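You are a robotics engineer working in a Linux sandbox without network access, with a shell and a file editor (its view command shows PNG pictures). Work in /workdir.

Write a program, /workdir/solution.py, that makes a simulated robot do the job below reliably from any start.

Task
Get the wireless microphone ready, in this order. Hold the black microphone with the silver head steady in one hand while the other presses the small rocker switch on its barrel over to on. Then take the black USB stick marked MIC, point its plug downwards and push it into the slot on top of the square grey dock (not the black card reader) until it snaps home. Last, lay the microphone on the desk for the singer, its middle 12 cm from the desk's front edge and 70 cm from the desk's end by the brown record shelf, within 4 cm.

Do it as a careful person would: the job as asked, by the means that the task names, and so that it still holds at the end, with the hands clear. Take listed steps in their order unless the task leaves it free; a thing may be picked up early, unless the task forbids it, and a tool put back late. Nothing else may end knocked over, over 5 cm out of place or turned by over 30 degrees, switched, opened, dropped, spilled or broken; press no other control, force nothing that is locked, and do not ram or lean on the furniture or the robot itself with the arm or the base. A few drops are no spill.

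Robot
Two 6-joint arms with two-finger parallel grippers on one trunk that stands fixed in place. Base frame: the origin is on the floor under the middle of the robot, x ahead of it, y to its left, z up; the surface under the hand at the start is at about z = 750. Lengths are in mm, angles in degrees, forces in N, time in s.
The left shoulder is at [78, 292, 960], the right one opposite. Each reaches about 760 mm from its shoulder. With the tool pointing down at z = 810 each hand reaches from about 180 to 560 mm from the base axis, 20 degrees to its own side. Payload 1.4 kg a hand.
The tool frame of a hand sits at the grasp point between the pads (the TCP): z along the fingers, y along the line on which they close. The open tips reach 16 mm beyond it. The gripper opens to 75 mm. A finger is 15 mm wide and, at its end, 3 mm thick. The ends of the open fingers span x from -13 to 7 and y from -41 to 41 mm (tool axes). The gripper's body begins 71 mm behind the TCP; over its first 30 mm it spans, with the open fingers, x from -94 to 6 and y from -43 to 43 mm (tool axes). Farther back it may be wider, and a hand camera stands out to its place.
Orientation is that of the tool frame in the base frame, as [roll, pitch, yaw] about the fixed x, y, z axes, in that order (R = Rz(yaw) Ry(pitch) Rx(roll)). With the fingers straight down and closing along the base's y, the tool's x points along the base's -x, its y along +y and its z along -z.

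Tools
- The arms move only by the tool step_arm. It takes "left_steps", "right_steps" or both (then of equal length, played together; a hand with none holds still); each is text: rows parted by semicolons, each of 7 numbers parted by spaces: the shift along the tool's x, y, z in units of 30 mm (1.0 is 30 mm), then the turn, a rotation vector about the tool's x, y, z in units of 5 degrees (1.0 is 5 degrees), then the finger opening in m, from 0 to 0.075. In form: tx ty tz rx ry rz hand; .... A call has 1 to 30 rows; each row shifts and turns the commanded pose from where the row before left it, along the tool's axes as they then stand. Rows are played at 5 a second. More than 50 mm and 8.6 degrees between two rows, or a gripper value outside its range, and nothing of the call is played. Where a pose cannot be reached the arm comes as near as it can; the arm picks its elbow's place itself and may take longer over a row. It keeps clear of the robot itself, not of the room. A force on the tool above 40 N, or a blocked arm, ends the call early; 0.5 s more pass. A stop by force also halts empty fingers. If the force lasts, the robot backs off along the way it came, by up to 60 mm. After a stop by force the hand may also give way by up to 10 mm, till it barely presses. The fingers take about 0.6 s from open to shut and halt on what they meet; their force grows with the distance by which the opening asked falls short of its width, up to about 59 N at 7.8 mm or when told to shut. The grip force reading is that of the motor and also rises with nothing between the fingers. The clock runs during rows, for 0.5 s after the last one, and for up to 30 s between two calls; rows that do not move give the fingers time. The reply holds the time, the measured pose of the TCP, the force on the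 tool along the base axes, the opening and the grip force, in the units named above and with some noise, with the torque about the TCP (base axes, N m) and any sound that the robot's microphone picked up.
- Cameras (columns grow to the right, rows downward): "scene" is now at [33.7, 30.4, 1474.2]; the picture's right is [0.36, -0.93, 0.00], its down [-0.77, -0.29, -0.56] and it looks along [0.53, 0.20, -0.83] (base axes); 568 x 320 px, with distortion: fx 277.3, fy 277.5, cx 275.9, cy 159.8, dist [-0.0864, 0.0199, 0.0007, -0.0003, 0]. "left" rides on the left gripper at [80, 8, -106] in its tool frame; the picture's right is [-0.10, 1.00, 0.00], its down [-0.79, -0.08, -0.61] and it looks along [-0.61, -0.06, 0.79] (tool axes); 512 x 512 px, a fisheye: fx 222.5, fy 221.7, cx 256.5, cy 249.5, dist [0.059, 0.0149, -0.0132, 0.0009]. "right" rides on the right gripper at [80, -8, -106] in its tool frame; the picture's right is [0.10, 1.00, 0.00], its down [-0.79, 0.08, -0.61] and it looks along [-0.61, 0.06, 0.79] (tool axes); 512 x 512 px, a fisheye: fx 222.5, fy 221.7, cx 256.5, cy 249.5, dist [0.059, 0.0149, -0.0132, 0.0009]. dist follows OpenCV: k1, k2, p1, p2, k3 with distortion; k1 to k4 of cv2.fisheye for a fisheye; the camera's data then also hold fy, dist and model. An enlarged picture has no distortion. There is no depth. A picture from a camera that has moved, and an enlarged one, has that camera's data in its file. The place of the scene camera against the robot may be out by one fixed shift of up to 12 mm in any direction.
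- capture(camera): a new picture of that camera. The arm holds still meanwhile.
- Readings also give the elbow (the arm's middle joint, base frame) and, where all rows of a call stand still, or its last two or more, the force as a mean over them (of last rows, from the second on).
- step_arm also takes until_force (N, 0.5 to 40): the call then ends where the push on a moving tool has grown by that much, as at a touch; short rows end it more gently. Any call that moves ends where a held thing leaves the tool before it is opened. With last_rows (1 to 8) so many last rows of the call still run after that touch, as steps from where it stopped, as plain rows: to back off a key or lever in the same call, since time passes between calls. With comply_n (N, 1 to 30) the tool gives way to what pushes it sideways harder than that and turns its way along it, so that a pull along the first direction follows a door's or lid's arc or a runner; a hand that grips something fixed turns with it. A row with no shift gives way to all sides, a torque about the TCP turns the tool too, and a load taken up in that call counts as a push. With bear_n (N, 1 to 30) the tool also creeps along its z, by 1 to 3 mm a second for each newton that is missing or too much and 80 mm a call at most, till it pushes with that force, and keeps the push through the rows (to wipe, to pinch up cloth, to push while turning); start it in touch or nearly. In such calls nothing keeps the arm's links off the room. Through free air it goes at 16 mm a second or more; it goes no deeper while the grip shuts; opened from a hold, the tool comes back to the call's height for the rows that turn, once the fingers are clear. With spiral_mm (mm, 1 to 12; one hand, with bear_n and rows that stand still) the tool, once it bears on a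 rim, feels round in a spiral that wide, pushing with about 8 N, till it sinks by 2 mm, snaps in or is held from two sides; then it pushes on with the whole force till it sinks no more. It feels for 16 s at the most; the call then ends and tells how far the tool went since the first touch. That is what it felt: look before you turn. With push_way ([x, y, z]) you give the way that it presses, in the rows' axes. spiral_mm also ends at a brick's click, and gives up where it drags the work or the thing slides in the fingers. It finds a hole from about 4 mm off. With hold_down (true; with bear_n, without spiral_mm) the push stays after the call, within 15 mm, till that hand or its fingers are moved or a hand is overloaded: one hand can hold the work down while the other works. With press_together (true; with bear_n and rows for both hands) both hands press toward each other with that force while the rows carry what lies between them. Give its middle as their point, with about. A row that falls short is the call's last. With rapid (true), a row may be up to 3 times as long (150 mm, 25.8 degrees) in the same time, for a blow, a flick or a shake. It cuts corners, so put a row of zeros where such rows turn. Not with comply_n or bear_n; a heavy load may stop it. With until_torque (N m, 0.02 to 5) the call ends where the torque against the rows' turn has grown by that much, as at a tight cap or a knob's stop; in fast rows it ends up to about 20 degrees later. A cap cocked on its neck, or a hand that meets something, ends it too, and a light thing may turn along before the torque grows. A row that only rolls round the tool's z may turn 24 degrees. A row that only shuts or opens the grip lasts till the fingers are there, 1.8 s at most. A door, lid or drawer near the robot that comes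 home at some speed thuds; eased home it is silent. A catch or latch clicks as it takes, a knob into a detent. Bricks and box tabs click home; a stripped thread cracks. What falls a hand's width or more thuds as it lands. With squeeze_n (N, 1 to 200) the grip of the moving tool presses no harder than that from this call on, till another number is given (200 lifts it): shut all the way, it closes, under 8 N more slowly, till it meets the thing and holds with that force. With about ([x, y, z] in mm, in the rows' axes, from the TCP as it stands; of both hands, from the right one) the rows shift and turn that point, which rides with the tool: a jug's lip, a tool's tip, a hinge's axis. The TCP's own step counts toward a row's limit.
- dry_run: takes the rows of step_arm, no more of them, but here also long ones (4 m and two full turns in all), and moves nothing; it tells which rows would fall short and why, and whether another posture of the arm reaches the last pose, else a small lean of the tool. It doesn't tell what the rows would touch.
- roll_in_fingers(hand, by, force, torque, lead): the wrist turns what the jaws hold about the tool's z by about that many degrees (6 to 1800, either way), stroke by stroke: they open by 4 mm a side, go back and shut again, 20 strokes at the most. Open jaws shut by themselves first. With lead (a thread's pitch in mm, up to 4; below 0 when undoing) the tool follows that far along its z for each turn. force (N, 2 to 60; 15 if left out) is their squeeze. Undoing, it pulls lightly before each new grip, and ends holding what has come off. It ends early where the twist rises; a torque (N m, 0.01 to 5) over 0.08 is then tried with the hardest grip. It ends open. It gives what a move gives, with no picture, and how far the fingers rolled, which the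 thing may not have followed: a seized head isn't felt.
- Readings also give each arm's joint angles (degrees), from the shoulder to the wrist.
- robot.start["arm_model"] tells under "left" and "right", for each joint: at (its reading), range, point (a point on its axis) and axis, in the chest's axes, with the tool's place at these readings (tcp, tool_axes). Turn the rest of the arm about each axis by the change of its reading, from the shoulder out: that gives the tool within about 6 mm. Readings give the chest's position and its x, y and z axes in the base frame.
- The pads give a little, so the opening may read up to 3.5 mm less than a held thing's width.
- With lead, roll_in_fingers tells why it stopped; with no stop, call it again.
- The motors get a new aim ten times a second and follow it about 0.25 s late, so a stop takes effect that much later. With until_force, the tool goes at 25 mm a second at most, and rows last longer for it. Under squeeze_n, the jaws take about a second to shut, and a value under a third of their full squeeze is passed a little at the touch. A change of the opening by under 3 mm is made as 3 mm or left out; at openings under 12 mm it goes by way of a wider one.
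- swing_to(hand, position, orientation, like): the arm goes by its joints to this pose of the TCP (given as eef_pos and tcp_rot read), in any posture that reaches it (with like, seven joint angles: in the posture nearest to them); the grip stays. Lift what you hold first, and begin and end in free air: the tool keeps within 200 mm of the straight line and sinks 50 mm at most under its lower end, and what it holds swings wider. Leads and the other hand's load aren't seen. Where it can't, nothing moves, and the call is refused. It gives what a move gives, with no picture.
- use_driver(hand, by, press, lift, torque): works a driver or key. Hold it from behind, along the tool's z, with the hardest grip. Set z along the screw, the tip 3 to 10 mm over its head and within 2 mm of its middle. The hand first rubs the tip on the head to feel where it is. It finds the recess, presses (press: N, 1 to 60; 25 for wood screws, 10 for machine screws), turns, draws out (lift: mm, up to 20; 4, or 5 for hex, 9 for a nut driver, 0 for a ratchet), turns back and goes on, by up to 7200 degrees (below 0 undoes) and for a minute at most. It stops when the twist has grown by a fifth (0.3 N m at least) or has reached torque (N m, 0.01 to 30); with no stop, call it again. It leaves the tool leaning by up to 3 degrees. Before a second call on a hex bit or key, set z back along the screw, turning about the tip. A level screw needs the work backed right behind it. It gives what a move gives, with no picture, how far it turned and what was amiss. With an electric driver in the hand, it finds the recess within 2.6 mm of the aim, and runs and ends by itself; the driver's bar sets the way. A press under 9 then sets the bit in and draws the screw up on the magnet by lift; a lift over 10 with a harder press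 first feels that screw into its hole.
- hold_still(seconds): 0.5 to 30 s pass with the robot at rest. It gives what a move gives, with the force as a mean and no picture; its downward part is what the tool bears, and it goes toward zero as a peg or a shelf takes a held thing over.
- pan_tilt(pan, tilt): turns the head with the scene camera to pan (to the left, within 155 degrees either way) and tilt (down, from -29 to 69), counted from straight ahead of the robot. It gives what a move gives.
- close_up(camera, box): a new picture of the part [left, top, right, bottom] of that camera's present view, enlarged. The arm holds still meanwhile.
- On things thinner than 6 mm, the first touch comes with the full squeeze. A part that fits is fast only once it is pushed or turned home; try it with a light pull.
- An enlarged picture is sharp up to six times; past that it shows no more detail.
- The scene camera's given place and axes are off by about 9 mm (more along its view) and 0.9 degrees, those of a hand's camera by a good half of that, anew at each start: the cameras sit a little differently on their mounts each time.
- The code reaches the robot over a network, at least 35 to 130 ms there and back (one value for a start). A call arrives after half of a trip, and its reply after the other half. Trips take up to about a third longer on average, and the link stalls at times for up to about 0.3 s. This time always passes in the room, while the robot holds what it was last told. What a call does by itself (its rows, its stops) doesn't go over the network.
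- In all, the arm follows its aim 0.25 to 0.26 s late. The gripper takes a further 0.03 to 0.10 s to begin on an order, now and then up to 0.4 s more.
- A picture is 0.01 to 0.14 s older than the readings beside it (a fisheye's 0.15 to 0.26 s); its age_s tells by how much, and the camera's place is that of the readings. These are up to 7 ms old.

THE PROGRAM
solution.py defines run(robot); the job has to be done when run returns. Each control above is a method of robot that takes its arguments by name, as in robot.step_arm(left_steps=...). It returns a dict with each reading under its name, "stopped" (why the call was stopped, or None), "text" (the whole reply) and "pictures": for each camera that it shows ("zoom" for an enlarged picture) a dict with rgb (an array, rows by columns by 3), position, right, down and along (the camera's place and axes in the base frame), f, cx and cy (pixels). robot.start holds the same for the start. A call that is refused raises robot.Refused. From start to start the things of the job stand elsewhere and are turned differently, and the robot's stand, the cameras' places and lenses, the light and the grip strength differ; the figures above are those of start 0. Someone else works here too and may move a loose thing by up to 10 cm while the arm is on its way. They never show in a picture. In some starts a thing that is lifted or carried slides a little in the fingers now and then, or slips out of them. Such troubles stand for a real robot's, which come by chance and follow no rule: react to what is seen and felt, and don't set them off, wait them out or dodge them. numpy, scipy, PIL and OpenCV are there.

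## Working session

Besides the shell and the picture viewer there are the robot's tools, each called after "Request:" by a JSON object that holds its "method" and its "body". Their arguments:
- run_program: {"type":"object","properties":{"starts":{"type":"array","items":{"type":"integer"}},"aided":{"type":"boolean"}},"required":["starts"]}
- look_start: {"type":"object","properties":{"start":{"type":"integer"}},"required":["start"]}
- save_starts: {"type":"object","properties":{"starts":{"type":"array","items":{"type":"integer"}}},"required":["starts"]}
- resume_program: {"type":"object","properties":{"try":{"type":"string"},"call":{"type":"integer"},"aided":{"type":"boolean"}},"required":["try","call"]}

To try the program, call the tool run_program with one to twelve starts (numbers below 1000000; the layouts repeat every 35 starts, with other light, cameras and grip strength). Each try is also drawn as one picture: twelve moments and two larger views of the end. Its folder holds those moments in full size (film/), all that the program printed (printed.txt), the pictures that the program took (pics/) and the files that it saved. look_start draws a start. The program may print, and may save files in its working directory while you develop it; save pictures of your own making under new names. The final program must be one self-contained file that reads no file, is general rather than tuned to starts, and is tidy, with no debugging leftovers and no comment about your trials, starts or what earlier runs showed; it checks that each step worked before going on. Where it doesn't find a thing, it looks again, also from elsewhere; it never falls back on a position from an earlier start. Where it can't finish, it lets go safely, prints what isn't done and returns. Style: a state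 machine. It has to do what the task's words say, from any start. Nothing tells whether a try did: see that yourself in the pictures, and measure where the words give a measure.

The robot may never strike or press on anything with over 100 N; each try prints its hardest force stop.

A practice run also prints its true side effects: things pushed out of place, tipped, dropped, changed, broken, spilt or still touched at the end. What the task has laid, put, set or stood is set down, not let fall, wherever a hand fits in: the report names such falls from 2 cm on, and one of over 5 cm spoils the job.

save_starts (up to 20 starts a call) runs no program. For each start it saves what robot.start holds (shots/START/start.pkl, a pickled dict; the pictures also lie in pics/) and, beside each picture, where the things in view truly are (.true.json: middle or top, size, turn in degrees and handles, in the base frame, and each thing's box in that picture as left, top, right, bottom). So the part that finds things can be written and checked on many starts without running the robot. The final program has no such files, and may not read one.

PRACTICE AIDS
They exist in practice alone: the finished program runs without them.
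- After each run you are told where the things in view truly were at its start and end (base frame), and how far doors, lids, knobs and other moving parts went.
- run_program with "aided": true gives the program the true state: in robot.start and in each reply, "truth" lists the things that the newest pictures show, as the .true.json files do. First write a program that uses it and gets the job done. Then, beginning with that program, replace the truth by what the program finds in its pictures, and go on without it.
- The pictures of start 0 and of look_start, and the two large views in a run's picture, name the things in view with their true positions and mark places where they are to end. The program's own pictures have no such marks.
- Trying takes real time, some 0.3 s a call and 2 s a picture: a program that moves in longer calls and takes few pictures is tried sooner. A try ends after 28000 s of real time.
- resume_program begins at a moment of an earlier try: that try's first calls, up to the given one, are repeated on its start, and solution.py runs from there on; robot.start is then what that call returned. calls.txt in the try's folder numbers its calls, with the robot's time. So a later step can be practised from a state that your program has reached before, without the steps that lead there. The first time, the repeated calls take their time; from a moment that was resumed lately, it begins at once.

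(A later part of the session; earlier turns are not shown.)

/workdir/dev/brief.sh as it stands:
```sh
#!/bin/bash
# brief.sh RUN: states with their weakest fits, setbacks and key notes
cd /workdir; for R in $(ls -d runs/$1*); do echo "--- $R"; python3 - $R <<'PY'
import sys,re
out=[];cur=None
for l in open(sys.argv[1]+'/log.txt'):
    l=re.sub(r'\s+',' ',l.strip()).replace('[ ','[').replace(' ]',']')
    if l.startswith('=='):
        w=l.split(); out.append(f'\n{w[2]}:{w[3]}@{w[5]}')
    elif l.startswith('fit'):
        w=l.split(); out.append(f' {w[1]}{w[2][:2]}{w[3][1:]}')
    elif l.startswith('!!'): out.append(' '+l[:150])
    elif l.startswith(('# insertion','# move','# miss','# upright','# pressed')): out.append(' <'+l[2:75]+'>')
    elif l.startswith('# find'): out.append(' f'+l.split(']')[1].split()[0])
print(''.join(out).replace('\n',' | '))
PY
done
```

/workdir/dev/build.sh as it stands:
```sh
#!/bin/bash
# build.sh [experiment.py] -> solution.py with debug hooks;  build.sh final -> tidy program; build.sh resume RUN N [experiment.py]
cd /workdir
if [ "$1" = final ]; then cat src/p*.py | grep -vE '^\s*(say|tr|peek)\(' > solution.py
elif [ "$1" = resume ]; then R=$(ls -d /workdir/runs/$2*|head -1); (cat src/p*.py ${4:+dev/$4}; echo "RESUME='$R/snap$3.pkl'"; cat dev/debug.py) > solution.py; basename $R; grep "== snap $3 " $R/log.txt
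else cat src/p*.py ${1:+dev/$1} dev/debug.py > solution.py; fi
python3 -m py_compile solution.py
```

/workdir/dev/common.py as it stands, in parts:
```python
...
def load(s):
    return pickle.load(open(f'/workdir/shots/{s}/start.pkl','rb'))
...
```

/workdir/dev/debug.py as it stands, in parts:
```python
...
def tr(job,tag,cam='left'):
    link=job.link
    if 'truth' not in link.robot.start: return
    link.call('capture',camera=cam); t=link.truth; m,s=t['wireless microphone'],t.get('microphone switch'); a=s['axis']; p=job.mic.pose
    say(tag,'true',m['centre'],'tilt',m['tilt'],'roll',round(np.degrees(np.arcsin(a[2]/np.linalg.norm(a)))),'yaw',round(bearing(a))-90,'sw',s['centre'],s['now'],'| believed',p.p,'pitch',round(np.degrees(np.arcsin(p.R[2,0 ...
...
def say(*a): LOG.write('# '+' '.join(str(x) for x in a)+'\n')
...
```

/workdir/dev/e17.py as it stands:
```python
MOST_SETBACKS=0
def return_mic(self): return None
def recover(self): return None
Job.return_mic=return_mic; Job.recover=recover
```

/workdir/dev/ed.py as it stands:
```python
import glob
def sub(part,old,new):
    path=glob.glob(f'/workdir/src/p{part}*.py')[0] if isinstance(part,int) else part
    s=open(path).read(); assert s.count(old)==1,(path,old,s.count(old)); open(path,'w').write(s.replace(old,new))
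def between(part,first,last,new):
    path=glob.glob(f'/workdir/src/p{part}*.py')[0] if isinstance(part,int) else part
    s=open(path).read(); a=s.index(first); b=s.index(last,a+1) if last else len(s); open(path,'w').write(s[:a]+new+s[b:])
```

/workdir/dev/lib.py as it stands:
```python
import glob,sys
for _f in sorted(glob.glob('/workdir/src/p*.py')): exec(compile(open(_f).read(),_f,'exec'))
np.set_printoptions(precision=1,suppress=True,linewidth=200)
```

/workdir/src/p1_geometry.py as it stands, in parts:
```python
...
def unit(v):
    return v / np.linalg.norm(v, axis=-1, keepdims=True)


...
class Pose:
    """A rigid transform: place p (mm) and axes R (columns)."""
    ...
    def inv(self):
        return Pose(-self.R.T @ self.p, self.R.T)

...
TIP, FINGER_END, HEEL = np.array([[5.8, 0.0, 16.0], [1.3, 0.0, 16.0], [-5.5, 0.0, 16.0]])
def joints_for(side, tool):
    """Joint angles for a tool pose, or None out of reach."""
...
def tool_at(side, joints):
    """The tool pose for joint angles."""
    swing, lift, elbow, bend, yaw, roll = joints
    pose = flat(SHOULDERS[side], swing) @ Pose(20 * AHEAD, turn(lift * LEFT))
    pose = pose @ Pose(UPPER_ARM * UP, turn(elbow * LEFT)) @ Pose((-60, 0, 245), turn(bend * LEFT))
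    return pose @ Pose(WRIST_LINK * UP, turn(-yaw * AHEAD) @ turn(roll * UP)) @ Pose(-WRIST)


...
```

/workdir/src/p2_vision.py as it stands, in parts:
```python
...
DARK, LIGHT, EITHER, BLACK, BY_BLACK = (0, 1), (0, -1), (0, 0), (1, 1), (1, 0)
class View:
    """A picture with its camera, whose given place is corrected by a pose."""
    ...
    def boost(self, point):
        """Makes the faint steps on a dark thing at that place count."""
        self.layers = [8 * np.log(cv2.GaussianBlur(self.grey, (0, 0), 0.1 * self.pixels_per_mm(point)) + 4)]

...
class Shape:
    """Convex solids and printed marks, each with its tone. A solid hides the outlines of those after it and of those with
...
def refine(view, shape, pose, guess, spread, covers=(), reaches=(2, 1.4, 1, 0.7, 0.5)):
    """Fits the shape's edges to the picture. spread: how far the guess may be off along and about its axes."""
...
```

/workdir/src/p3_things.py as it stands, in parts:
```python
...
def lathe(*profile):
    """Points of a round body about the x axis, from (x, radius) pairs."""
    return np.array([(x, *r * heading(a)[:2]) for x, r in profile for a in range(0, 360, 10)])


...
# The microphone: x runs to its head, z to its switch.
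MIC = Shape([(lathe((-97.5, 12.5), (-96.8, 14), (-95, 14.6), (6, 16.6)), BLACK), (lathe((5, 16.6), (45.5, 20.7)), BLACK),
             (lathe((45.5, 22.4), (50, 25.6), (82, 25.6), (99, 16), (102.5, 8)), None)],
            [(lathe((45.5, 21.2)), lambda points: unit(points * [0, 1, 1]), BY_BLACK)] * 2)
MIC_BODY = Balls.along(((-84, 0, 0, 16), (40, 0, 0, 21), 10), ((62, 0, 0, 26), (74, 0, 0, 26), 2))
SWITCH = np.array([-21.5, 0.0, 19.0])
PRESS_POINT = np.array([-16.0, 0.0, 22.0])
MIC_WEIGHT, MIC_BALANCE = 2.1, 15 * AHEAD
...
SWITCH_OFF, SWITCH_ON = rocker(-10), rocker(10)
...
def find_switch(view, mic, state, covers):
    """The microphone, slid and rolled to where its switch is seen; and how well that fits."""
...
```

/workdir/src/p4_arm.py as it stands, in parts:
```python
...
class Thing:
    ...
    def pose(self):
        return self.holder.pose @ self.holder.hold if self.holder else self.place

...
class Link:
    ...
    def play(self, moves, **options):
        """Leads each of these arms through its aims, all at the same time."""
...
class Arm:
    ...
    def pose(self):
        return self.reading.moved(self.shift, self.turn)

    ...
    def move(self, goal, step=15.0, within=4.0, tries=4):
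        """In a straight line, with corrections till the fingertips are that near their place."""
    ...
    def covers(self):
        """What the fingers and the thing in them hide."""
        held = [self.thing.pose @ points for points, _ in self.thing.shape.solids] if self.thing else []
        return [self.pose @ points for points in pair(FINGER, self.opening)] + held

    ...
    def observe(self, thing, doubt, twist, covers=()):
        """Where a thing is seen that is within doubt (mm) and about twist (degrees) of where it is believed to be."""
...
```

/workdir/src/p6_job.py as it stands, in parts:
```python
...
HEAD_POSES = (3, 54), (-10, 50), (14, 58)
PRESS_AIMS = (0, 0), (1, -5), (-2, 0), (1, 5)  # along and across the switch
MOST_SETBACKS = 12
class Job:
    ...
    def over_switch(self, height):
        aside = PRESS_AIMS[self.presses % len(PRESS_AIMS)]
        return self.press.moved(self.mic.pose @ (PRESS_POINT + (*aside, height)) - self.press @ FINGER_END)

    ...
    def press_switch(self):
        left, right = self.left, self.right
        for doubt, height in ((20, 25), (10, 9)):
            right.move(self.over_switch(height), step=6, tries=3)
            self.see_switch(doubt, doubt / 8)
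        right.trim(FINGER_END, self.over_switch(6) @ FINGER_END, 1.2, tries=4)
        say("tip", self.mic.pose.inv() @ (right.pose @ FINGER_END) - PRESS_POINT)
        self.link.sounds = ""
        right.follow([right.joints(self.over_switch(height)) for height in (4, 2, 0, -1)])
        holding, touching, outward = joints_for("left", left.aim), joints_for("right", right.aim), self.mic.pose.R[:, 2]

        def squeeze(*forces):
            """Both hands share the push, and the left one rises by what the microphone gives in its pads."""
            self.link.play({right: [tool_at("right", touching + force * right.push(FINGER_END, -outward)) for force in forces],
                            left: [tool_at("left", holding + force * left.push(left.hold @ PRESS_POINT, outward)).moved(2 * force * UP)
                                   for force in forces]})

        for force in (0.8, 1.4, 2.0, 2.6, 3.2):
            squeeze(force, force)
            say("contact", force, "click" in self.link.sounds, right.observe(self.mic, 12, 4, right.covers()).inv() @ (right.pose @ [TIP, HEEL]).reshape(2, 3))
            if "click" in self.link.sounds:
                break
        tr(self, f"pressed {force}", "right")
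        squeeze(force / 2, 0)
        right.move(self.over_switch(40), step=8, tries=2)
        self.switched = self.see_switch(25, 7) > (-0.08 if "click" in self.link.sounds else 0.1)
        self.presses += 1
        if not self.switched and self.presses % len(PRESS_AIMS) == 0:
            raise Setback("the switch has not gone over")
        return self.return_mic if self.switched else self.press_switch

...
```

View /workdir/dev/v.png

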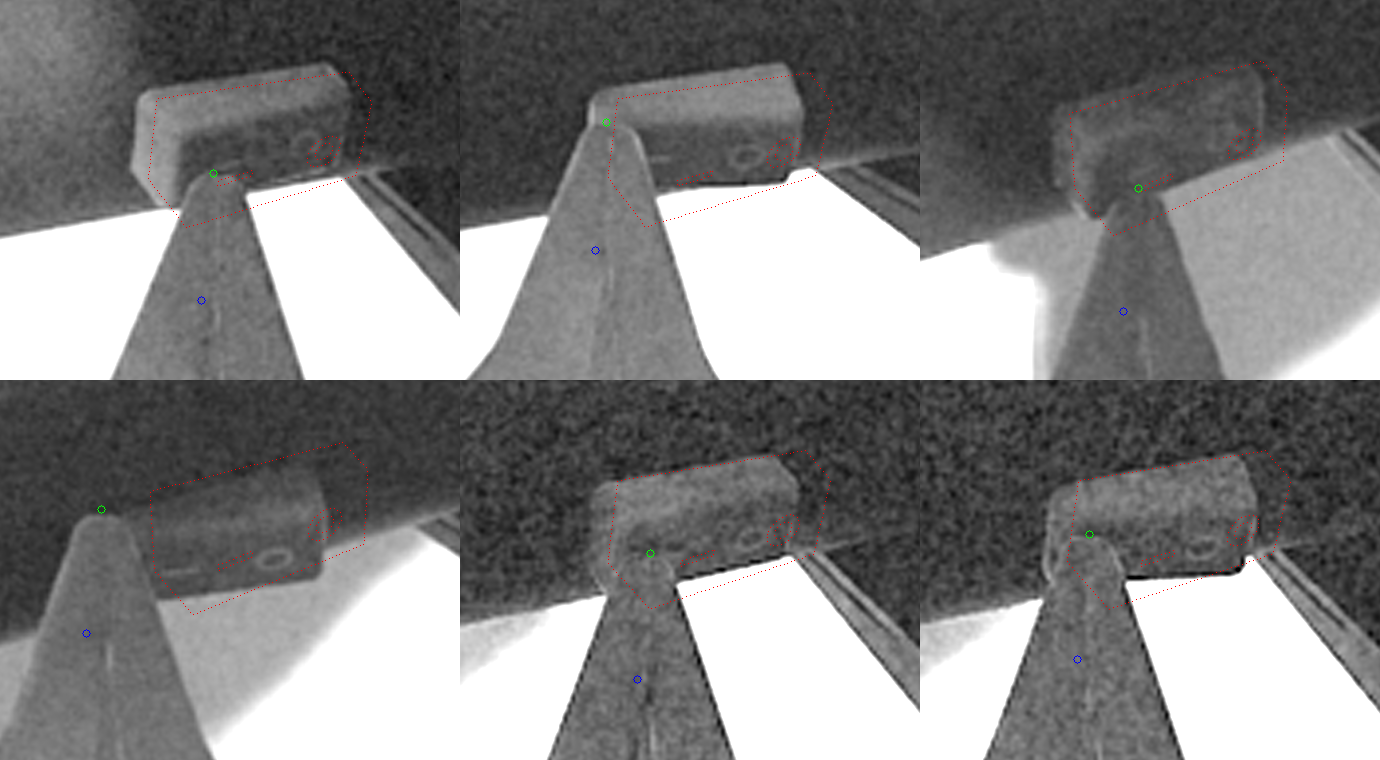

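```bash
cd /workdir/dev; cat > /tmp/ed1.py <<'E'
from ed import *
between(3,"MIC = Shape(","MIC_BODY =",'''MIC = Shape([(lathe((-97.5, 12.5), (-96.8, 14), (-95, 14.6), (5, 16.6)), BLACK), (lathe((4, 16.6), (44, 20.7)), BLACK),
             (lathe((44, 22.4), (48.5, 25.6), (81, 25.6), (98, 16), (101.5, 8)), None)],
            [(lathe((44, 21)), lambda points: unit(points * [0, 1, 1]), BY_BLACK)] * 2)
''')
sub(3,"PRESS_POINT = np.array([-16.0, 0.0, 22.0])","PRESS_POINT = np.array([-16.0, -1.0, 22.0])")
between(6,"        holding, touching, outward =","        right.move(self.over_switch(40)",'''        holding, touching = joints_for("left", left.aim), joints_for("right", right.aim)

        def squeeze(*pushes):
            """Both hands share the push. It goes into the switch and toward its end, which both help to tip it."""
            forces = [self.mic.pose.R @ (along, 0, -into) for into, along in pushes]
            self.link.play({right: [tool_at("right", touching + right.push(FINGER_END, force)) for force in forces],
                            left: [tool_at("left", holding - left.push(left.hold @ PRESS_POINT, force)) for force in forces]})

        for push in (0.7, 0.2), (1.2, 0.7), (1.6, 1.3), (2.0, 1.9), (2.5, 2.4):
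            squeeze(push, push)
            say("contact", push, "click" in self.link.sounds, right.observe(self.mic, 12, 4, right.covers()).inv() @ (right.pose @ TIP))
            if "click" in self.link.sounds:
                break
        tr(self, f"pressed {push}", "right")
        squeeze(np.divide(push, 2), (0, 0))
''')
sub(6,"(0, 0), (1, -5), (-2, 0), (1, 5)","(0, 0), (0, -4), (-3, 0), (0, 5)")
E
PYTHONPATH=. python3 /tmp/ed1.py; cat > t38.py <<'E'
from lib import *
import pickle,re
P=lambda t:Pose(*t)
for run in ('049_start5','049_start13','049_start3','046_start1'):
    F=pickle.load(open(f'/workdir/runs/{run}/fits.pkl','rb')); out=[]
    for i,f in enumerate(F):
        if f['name']=='off' and f['score']>0.7 and F[i-1]['name']=='mic':
            m=F[i-1]; v=View(m['pic']); p=P(m['pose']); q,s=refine(v,MIC,p,p,(8,8,8,.1,3,3),m['covers'])
            q=P(m['guess'])@p.inv()@q
            w=View(f['pic']); w.boost(q@SWITCH); r,s2=find_switch(w,q,SWITCH_OFF,()); out.append(f'{s:.2f} {s2:.2f} {q.inv()@r.p}')
    print(run,' | '.join(out))
E
python3 t38.py; ./build.sh e17.py
```

```text
049_start5 0.75 0.99 [-0.7 -0.5 -0.5] | 0.74 0.90 [-0.2 -1.  -1.2] | 0.76 0.97 [-0.1 -1.5 -1. ] | 0.68 0.93 [ 0.4 -0.7 -1.4] | 0.69 0.63 [ 0.  -0.8 -1.1]
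049_start13 0.77 0.89 [-0.4 -1.  -0.6] | 0.65 0.83 [ 1.2 -1.3 -1.1] | 0.68 0.77 [ 0.7 -0.8 -1.3] | 0.75 0.69 [ 1.3  0.1 -0. ]
049_start3 0.69 0.96 [ 0.4 -1.4 -0.8] | 0.71 0.79 [ 0.2 -0.9 -1.4]
046_start1 0.62 0.89 [ 0.1  0.2 -0. ] | 0.74 0.64 [ 2.2 -0.4 -0.9]
```

Request:
{"method": "run_program", "body": {"starts": [5,13,27], "aided": true}}

```text
start 5: the program ran to its end; ended at 219 s after 169 calls; force stops 0; side effects: microphone is still touched; picture: runs/050_start5/film.png
truly, at the start (base frame, mm): wireless microphone middle [522.0, 101.0, 772.0], turned -135.0 degrees; microphone switch middle [516.0, 124.0, 787.0], turned to -10.0 degrees (shut -10.0, open 10.0); usb dock middle [586.0, -74.0, 766.0], turned 178.0 degrees; pitch wheel middle [382.0, -403.0, 790.0], turned to -0.0 degrees (shut -40.0, open 40.0); modulation wheel middle [361.0, -425.0, 790.0], turned to -0.0 degrees (shut 0.0, open 80.0); octave down button middle [425.0, -445.0, 807.0], slid to -0.0 (shut 0.0, open 2.0); volume slider middle [338.0, -447.0, 813.0], slid to 22.0 (shut 0.0, open 44.0); octave up button middle [405.0, -466.0, 807.0], slid to -0.0 (shut 0.0, open 2.0); usb stick middle [545.0, -240.0, 754.0], turned -65.0 degrees; midi keyboard power switch middle [382.0, -489.0, 808.0], turned to 10.0 degrees (shut -10.0, open 10.0); first octave c key middle [322.0, -477.0, 799.0], turned to -0.0 degrees (shut 0.0, open 3.0); usb stick middle [561.0, -351.0, 754.0], turned -73.0 degrees; usb stick middle [582.0, -306.0, 754.0], turned -35.0 degrees; usb stick middle [585.0, -259.0, 754.0], turned -56.0 degrees; first octave c sharp key middle [338.0, -508.0, 804.0], turned to -0.0 degrees (shut 0.0, open 3.0); first octave d key middle [305.0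, -497.0, 799.0], turned to -0.0 degrees (shut 0.0, open 3.0)
truly, at the end (base frame, mm): wireless microphone middle [432.0, -22.0, 792.0], turned 97.0 degrees; microphone switch middle [425.0, -4.0, 813.0], turned to -10.0 degrees (shut -10.0, open 10.0); usb dock middle [586.0, -74.0, 766.0], turned 178.0 degrees; microphone receiver middle [410.0, -14.0, 754.0], turned -135.0 degrees; card reader middle [623.0, 13.0, 763.0], turned -133.0 degrees; reader cord middle [616.0, -71.0, 754.0]; usb stick middle [545.0, -240.0, 754.0], turned -65.0 degrees; usb stick middle [585.0, -259.0, 754.0], turned -56.0 degrees; usb stick middle [582.0, -306.0, 754.0], turned -35.0 degrees; memory card middle [776.0, -11.0, 751.0], turned -125.0 degrees; usb stick middle [561.0, -351.0, 754.0], turned -73.0 degrees; memory card middle [816.0, 16.0, 751.0], turned -150.0 degrees
truly, parts that move: microphone switch turns from -10 (shut) to 10 (open) degrees: -10 at the start, -10 to -9.4 on the way, -10 at the end; pitch wheel turns from -40 (shut) to 40 (open) degrees: -0 at the start, -0 to -0 on the way, -0 at the end; modulation wheel turns from 0 (shut) to 80 (open) degrees: -0 at the start, -0 to -0 on the way, -0 at the end; octave down button slides from 0 (shut) to 2 (open) mm: -0 at the start, -0 to -0 on the way, -0 at the end; volume slider slides from 0 (shut) to 44 (open) mm: 22 at the start, 22 to 22 on the way, 22 at the end; octave up button slides from 0 (shut) to 2 (open) mm: -0 at the start, -0 to -0 on the way, -0 at the end; midi keyboard power switch turns from -10 (shut) to 10 (open) degrees: 10 at the start, 10 to 10 on the way, 10 at the end; first octave c key turns from 0 (shut) to 3 (open) degrees: -0 at the start, -0 to -0 on the way, -0 at the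 end
press_switch: the switch has not gone over
NOT done: switch the microphone on
NOT done: plug the MIC stick into the dock
NOT done: lay the microphone at the singer's place

start 13: the program ran to its end; ended at 104 s after 60 calls; force stops 0; side effects: microphone is still touched; picture: runs/050_start13/film.png
truly, at the start (base frame, mm): wireless microphone middle [522.0, 31.0, 772.0], turned -135.0 degrees; usb dock middle [593.0, -174.0, 766.0], turned 63.0 degrees; microphone receiver middle [410.0, -85.0, 754.0], turned -135.0 degrees; pitch wheel middle [382.0, -474.0, 790.0], turned to -0.0 degrees (shut -40.0, open 40.0); usb stick middle [545.0, -310.0, 754.0], turned -65.0 degrees; modulation wheel middle [361.0, -495.0, 790.0], turned to -0.0 degrees (shut 0.0, open 80.0); volume slider middle [338.0, -518.0, 813.0], slid to 22.0 (shut 0.0, open 44.0); reader cord middle [578.0, -136.0, 754.0]; octave down button middle [425.0, -515.0, 807.0], slid to -0.0 (shut 0.0, open 2.0); usb stick middle [585.0, -330.0, 754.0], turned -57.0 degrees; first octave c key middle [323.0, -548.0, 799.0], turned to -0.0 degrees (shut 0.0, open 3.0); octave up button middle [405.0, -537.0, 807.0], slid to -0.0 (shut 0.0, open 2.0)
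truly, at the end (base frame, mm): wireless microphone middle [435.0, -84.0, 804.0], turned -89.0 degrees; microphone switch middle [428.0, -61.0, 817.0], turned to 10.0 degrees (shut -10.0, open 10.0); usb dock middle [593.0, -174.0, 766.0], turned 63.0 degrees; microphone receiver middle [410.0, -85.0, 754.0], turned -135.0 degrees; reader cord middle [578.0, -136.0, 754.0]; card reader middle [622.0, -56.0, 763.0], turned -135.0 degrees; usb stick middle [545.0, -310.0, 754.0], turned -65.0 degrees; usb stick middle [585.0, -330.0, 754.0], turned -57.0 degrees; memory card middle [776.0, -81.0, 751.0], turned -125.0 degrees; usb stick middle [582.0, -376.0, 754.0], turned -35.0 degrees; usb stick middle [561.0, -421.0, 754.0], turned -73.0 degrees; memory card middle [816.0, -55.0, 751.0], turned -150.0 degrees; pitch wheel middle [382.0, -474.0, 790.0], turned to -0.0 degrees (shut -40.0, open 40.0); top drawer unit drawer middle [751.0, -2.0, 503.0], slid to 0.0 (shut 0.0, open 455.0); modulation wheel middle [361.0, -495.0, 790.0], turned to -0.0 degrees (shut 0.0, open 80.0)
truly, parts that move: pitch wheel turns from -40 (shut) to 40 (open) degrees: -0 at the start, -0 to -0 on the way, -0 at the end; modulation wheel turns from 0 (shut) to 80 (open) degrees: -0 at the start, -0 to -0 on the way, -0 at the end; volume slider slides from 0 (shut) to 44 (open) mm: 22 at the start, 22 to 22 on the way, 22 at the end; octave down button slides from 0 (shut) to 2 (open) mm: -0 at the start, -0 to -0 on the way, -0 at the end; first octave c key turns from 0 (shut) to 3 (open) degrees: -0 at the start, -0 to -0 on the way, -0 at the end; octave up button slides from 0 (shut) to 2 (open) mm: -0 at the start, -0 to -0 on the way, -0 at the end; first octave d key turns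 from 0 (shut) to 3 (open) degrees: -0 at the start, -0 to -0 on the way, -0 at the end; first octave e key turns from 0 (shut) to 3 (open) degrees: -0 at the start, -0 to -0 on the way, -0 at the end
done: switch the microphone on
NOT done: plug the MIC stick into the dock
NOT done: lay the microphone at the singer's place

start 27: the program ran to its end; ended at 129 s after 70 calls; force stops 0; side effects: microphone is still touched; picture: runs/050_start27/film.png
truly, at the start (base frame, mm): wireless microphone middle [487.0, 137.0, 772.0], turned -135.0 degrees; microphone switch middle [481.0, 159.0, 787.0], turned to -10.0 degrees (shut -10.0, open 10.0); usb dock middle [523.0, -71.0, 764.0], turned -141.0 degrees; pitch wheel middle [347.0, -368.0, 790.0], turned to -0.0 degrees (shut -40.0, open 40.0); octave down button middle [390.0, -409.0, 807.0], slid to -0.0 (shut 0.0, open 2.0); modulation wheel middle [326.0, -389.0, 790.0], turned to -0.0 degrees (shut 0.0, open 80.0); octave up button middle [369.0, -431.0, 807.0], slid to -0.0 (shut 0.0, open 2.0); volume slider middle [303.0, -412.0, 813.0], slid to 22.0 (shut 0.0, open 44.0); usb stick middle [526.0, -316.0, 754.0], turned -73.0 degrees; midi keyboard power switch middle [347.0, -454.0, 808.0], turned to 10.0 degrees (shut -10.0, open 10.0); usb stick middle [510.0, -204.0, 754.0], turned -65.0 degrees; usb stick middle [546.0, -270.0, 754.0], turned -35.0 degrees; first octave c key middle [287.0, -442.0, 799.0], turned to -0.0 degrees (shut 0.0, open 3.0); usb stick middle [550.0, -224.0, 754.0], turned -57.0 degrees; first octave c sharp key middle [302.0, -473.0, 804.0], turned to -0.0 degrees (shut 0.0, open 3.0); first octave d key middle [270.0, -462.0, 799.0], turned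 to -0.0 degrees (shut 0.0, open 3.0)
truly, at the end (base frame, mm): wireless microphone middle [417.0, 51.0, 803.0], turned -29.0 degrees; microphone switch middle [405.0, 73.0, 816.0], turned to 10.0 degrees (shut -10.0, open 10.0); usb dock middle [523.0, -71.0, 764.0], turned -141.0 degrees; microphone receiver middle [375.0, 21.0, 754.0], turned -135.0 degrees; card reader middle [587.0, 49.0, 763.0], turned -135.0 degrees; reader cord middle [570.0, -41.0, 755.0]; usb stick middle [510.0, -204.0, 754.0], turned -65.0 degrees; usb stick middle [550.0, -224.0, 754.0], turned -57.0 degrees; memory card middle [740.0, 25.0, 751.0], turned -125.0 degrees; usb stick middle [546.0, -270.0, 754.0], turned -35.0 degrees; memory card middle [781.0, 51.0, 751.0], turned -150.0 degrees; usb stick middle [526.0, -316.0, 754.0], turned -73.0 degrees; top drawer unit drawer middle [716.0, 104.0, 503.0], slid to 0.0 (shut 0.0, open 455.0); pitch wheel middle [347.0, -368.0, 790.0], turned to -0.0 degrees (shut -40.0, open 40.0)
truly, parts that move: microphone switch turns from -10 (shut) to 10 (open) degrees: -10 at the start, -10 to 10 on the way, 10 at the end; pitch wheel turns from -40 (shut) to 40 (open) degrees: -0 at the start, -0 to -0 on the way, -0 at the end; octave down button slides from 0 (shut) to 2 (open) mm: -0 at the start, -0 to -0 on the way, -0 at the end; modulation wheel turns from 0 (shut) to 80 (open) degrees: -0 at the start, -0 to -0 on the way, -0 at the end; octave up button slides from 0 (shut) to 2 (open) mm: -0 at the start, -0 to -0 on the way, -0 at the end; volume slider slides from 0 (shut) to 44 (open) mm: 22 at the start, 22 to 22 on the way, 22 at the end; midi keyboard power switch turns from -10 (shut) to 10 (open) degrees: 10 at the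 start, 10 to 10 on the way, 10 at the end; first octave c key turns from 0 (shut) to 3 (open) degrees: -0 at the start, -0 to -0 on the way, -0 at the end
done: switch the microphone on
NOT done: plug the MIC stick into the dock
NOT done: lay the microphone at the singer's place
```

```bash
cd /workdir; dev/brief.sh 050 | cut -c1-900; for s in 5 13 27; do echo; grep -h "^# contact\|^# pressed\|^# tip\|^# touch " runs/050_start$s/log.txt | cut -c1-150; done; awk '/== snap 5 /,/== snap 6 /' runs/050_start5/log.txt | grep -v "fit\|^#" | cut -c1-150
```

```text
--- runs/050_start13
 | 0:clear_hands@0 | 1:survey@2 f0.9 f0.9 f0.94 | 2:gauge_cameras@8 0ot.99 1ot.00 | 3:take_mic@16 2mi.98 3mi.73 | 4:offer_mic@30 4mi.92 5mi.91 6of.97 7on.42 | 5:press_switch@38 8mi.87 9of.74 10on.27 11mi.84 12of.66 13on.26 14mi.85 15mi.83 <pressed (1.2, 0.7) true [435.0, -84.0, 804.0] tilt 80 roll -3 yaw -73 sw > 16mi.90 17of.30 18on.88 | 6:return_mic@60
--- runs/050_start27
 | 0:clear_hands@0 | 1:survey@3 f0.0 f0.92 f0.91 f0.0 f0.55 f0.5 f0.59 f0.0 f0.5 f0.53 f0.94 | 2:gauge_cameras@17 0ot.86 1ot.92 | 3:take_mic@25 2mi.97 3mi.67 | 4:offer_mic@37 4mi.93 5mi.92 6of.87 7on.30 | 5:press_switch@45 8mi.90 9of.86 10on.26 11mi.89 12of.94 13on.62 14mi.90 15mi.85 <pressed (1.2, 0.7) true [417.0, 51.0, 803.0] tilt 79 roll 8 yaw -65 sw [4> 16mi.91 17of.30 18on.89 | 6:return_mic@70
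--- runs/050_start5
 | 0:clear_hands@0 | 1:survey@2 f0.84 f0.93 f0.94 | 2:gauge_cameras@8 0ot.00 1ot.00 | 3:take_mic@16 2mi.98 3mi.74 | 4:offer_mic@28 4mi.89 5mi.87 6of.89 7on.29 | 5:press_switch@36 8mi.87 9of.76 10on.24 11mi.81 12of.62 13on.36 14mi.63 15mi.80 16mi.65 17mi.84 18mi.64 19mi.83 20mi.67 21mi.63 22mi.75 <pressed (2.5, 2.4) true [432.0, -24.0, 802.0] tilt 91 roll 3 yaw -73 sw [> 23mi.92 24of.89 25on.39 | 6:press_switch@70 26mi.89 27of.76 28on.24 29mi.88 30of.57 31on.31 32mi.86 33mi.87 34mi.85 35mi.85 36mi.80 <pressed (2.5, 2.4) true [433.0, -23.0, 799.0] tilt 94 roll 3 yaw -72 sw [> 37mi.88 38of.89 39on.27 | 7:press_switch@102 40mi.90 41of.82 42on.24 43mi.90 44of.67 45on.41 46mi.90 47mi.90 48mi.87 49mi.86 50mi.85 <pressed (2.5, 2.4) true [431.0, -21.0, 794.0] tilt 97 roll 2 yaw -72 sw [> 51mi.88 52of.89 53on.26 | 8:press_switch@136 54mi.89 55of.79 56on.25 57mi.88 58of.71 59on.27 60mi.87 61mi.88 6

# touch 2.7
# tip [3.7 2.8 8. ]
# contact (0.7, 0.2) False [-19.5  -4.6  17.8]
# contact (1.2, 0.7) False [-20.4  -6.4  19. ]
# contact (1.6, 1.3) False [-20.5  -6.5  18.8]
# contact (2.0, 1.9) False [-19.3  -5.   18.6]
# contact (2.5, 2.4) False [-19.2  -4.3  18.2]
# pressed (2.5, 2.4) true [432.0, -24.0, 802.0] tilt 91 roll 3 yaw -73 sw [425.0, -3.0, 819.0] -9.7 | believed [440.9 -25.5 808.6] pitch 12 roll -27 y
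# tip [-0.4 -4.7  4.2]
# contact (0.7, 0.2) False [-10.6 -10.1  15.2]
# contact (1.2, 0.7) False [-10.6  -9.7  15.1]
# contact (1.6, 1.3) False [ -9.5 -10.4  15.3]
# contact (2.0, 1.9) False [-6.8 -9.7 14.3]
# contact (2.5, 2.4) False [ -2.7 -10.4  13.9]
# pressed (2.5, 2.4) true [433.0, -23.0, 799.0] tilt 94 roll 3 yaw -72 sw [426.0, -4.0, 818.0] -10.0 | believed [441.  -24.8 808.8] pitch 12 roll -2 y
# tip [-2.8  0.1  6.6]
# contact (0.7, 0.2) False [-15.   -4.4  20.8]
# contact (1.2, 0.7) False [-13.   -3.9  20. ]
# contact (1.6, 1.3) False [-9.2 -5.  15.8]
# contact (2.0, 1.9) False [-7.  -5.2 15.2]
# contact (2.5, 2.4) False [-3.9 -6.9 15.8]
# pressed (2.5, 2.4) true [431.0, -21.0, 794.0] tilt 97 roll 2 yaw -72 sw [424.0, -3.0, 814.0] -10.0 | believed [438.8 -23.7 805.5] pitch 11 roll -3 y
# tip [-0.   4.4  3.8]
# contact (0.7, 0.2) False [-8.8  0.9 16.8]
# contact (1.2, 0.7) False [-8.4  0.8 16.9]
# contact (1.6, 1.3) False [-7.6  0.9 16.8]
# contact (2.0, 1.9) False [-4.5  1.3 16.3]
# contact (2.5, 2.4) False [-0.8  1.2 16.6]
# pressed (2.5, 2.4) true [431.0, -21.0, 791.0] tilt 101 roll 2 yaw -71 sw [424.0, -4.0, 812.0] -10.0 | believed [438.4 -23.8 805.5] pitch 11 roll -2 

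# touch 0.6
# tip [-0.3 -0.2  5.7]
# contact (0.7, 0.2) False [-16.1  -5.3  22.2]
# contact (1.2, 0.7) True [-13.   -5.7  19.7]
# pressed (1.2, 0.7) true [435.0, -84.0, 804.0] tilt 80 roll -3 yaw -73 sw [428.0, -61.0, 817.0] 10.0 | believed [447.  -78.3 810.9] pitch 11 roll -9 

# touch 6.8
# tip [-0.9 -0.1  3.8]
# contact (0.7, 0.2) False [-17.   -5.2  23.2]
# contact (1.2, 0.7) True [-15.4  -5.5  20.6]
# pressed (1.2, 0.7) true [417.0, 51.0, 803.0] tilt 79 roll 8 yaw -65 sw [405.0, 73.0, 816.0] 10.0 | believed [414.5  39.7 808.1] pitch 11 roll 7 yaw 
== snap 5 press_switch call 36 t 76.5
37 80.7 r n8  [424.7, -3.3, 871.7] [166.5, 12.2, -159.3] F[-0.1, 0.4, 1.9] o0.0/35.9 
41 85.0 r n5  [424.7, -4.0, 856.7] [165.6, 12.1, -158.5] F[-0.2, 1.1, 1.5] o0.0/34.9 
   T microphone [431, -21, 800] yaw -11.0 tilt 89
45 88.4 r n2  [429.0, -3.8, 838.1] [164.8, 11.9, -158.6] F[-1.9, -1.1, 3.6] o0.0/35.2 
46 89.4 r n2  [430.3, -4.8, 837.0] [164.7, 10.7, -158.5] F[-5.0, -2.5, 1.8] o0.0/35.1 
47 90.4 r n2  [436.3, -5.0, 837.8] [164.8, 10.7, -158.5] F[-5.5, -3.2, -0.2] o0.0/35.3 
48 91.4 r n2  [443.3, -0.8, 847.8] [164.7, 11.7, -158.5] F[-5.2, -2.0, 0.3] o0.0/35.1 
49 93.2 r n6  [436.7, -0.0, 839.6] [165.5, 11.6, -159.1] F[6.4, 2.7, -0.9] o0.0/35.0 
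50 94.2 l n2  [421.7, 33.6, 792.5] [161.5, 54.5, 90.8] F[-0.3, 0.0, -1.8] o31.6/50.2 
53 97.9 l n2  [422.2, 33.7, 792.6] [161.3, 54.4, 90.8] F[-0.1, 0.1, -2.2] o31.6/49.7 
56 101.7 l n2  [422.5, 33.9, 792.7] [161.3, 54.5, 90.9] F[-0.3, -0.9, -3.2] o31.6/50.1 
59 105.5 l n2  [422.7, 33.7, 793.1] [161.4, 54.6, 91.0] F[0.5, -0.4, -2.8] o31.6/50.4 
62 108.3 l n2  [423.1, 33.7, 793.1] [161.0, 54.5, 90.5] F[-1.9, -1.5, -2.4] o31.6/49.9 
66 112.2 l n2  [422.1, 31.6, 794.1] [161.0, 54.8, 90.2] F[-2.3, 1.1, -2.2] o31.6/50.7 
67 114.4 r n8  [454.0, 8.4, 879.2] [165.7, 11.7, -158.9] F[-5.1, -3.5, -1.1] o0.0/35.5 
== snap 6 press_switch call 70 t 115.5
```

```bash
cd /workdir && ls src dev runs | head -120 && wc -l src/*
```

```text
dev:
brief.sh
build.sh
calib.py
common.py
dbg.py
debug.py
dockfit.pkl
e1.py
e10.py
e11.py
e12.py
e13.py
e14.py
e15.py
e16.py
e17.py
e18.py
e2.py
e3.py
e4.py
e5.py
e6.py
e7.py
e8.py
e9.py
e9x.py
ed.py
few.py
ik.py
kin.py
last.sh
lib.py
m0.png
m18.png
m27.png
m9.png
mont.py
shapes.py
sheet.py
snap.py
t1.py
t10.py
t11.py
t12.py
t13.py
t14.py
t15.py
t16.py
t17.py
t18.py
t19.py
t2.py
t20.py
t21.py
t22.py
t23.py
t24.py
t25.py
t26.py
t27.py
t28.py
t29.py
t3.py
t30.py
t31.py
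t32.py
t33.py
t34.py
t35.py
t36.py
t37.py
t38.py
t4.py
t5.py
t6.py
t7.py
t8.py
t9.py
v.png
v2.png
views.py
vis.py
xlib.py
xp.py

runs:
002_start1
004_start0
005_start1
005_start10
005_start11
005_start12
005_start2
005_start3
005_start4
005_start5
005_start6
005_start7
005_start8
005_start9
006_start0
007_start0
008_start0
009_start0
010_start0
011_start0
012_start0
013_start0
014_start3
015_start0
016_start0
017_start0
018_start0
019_start0
020_start0
021_start0
022_start0
023_start0
024_start0
  160 src/p1_geometry.py
  233 src/p2_vision.py
  208 src/p3_things.py
  309 src/p4_arm.py
  177 src/p5_plans.py
  413 src/p6_job.py
 1500 total
```

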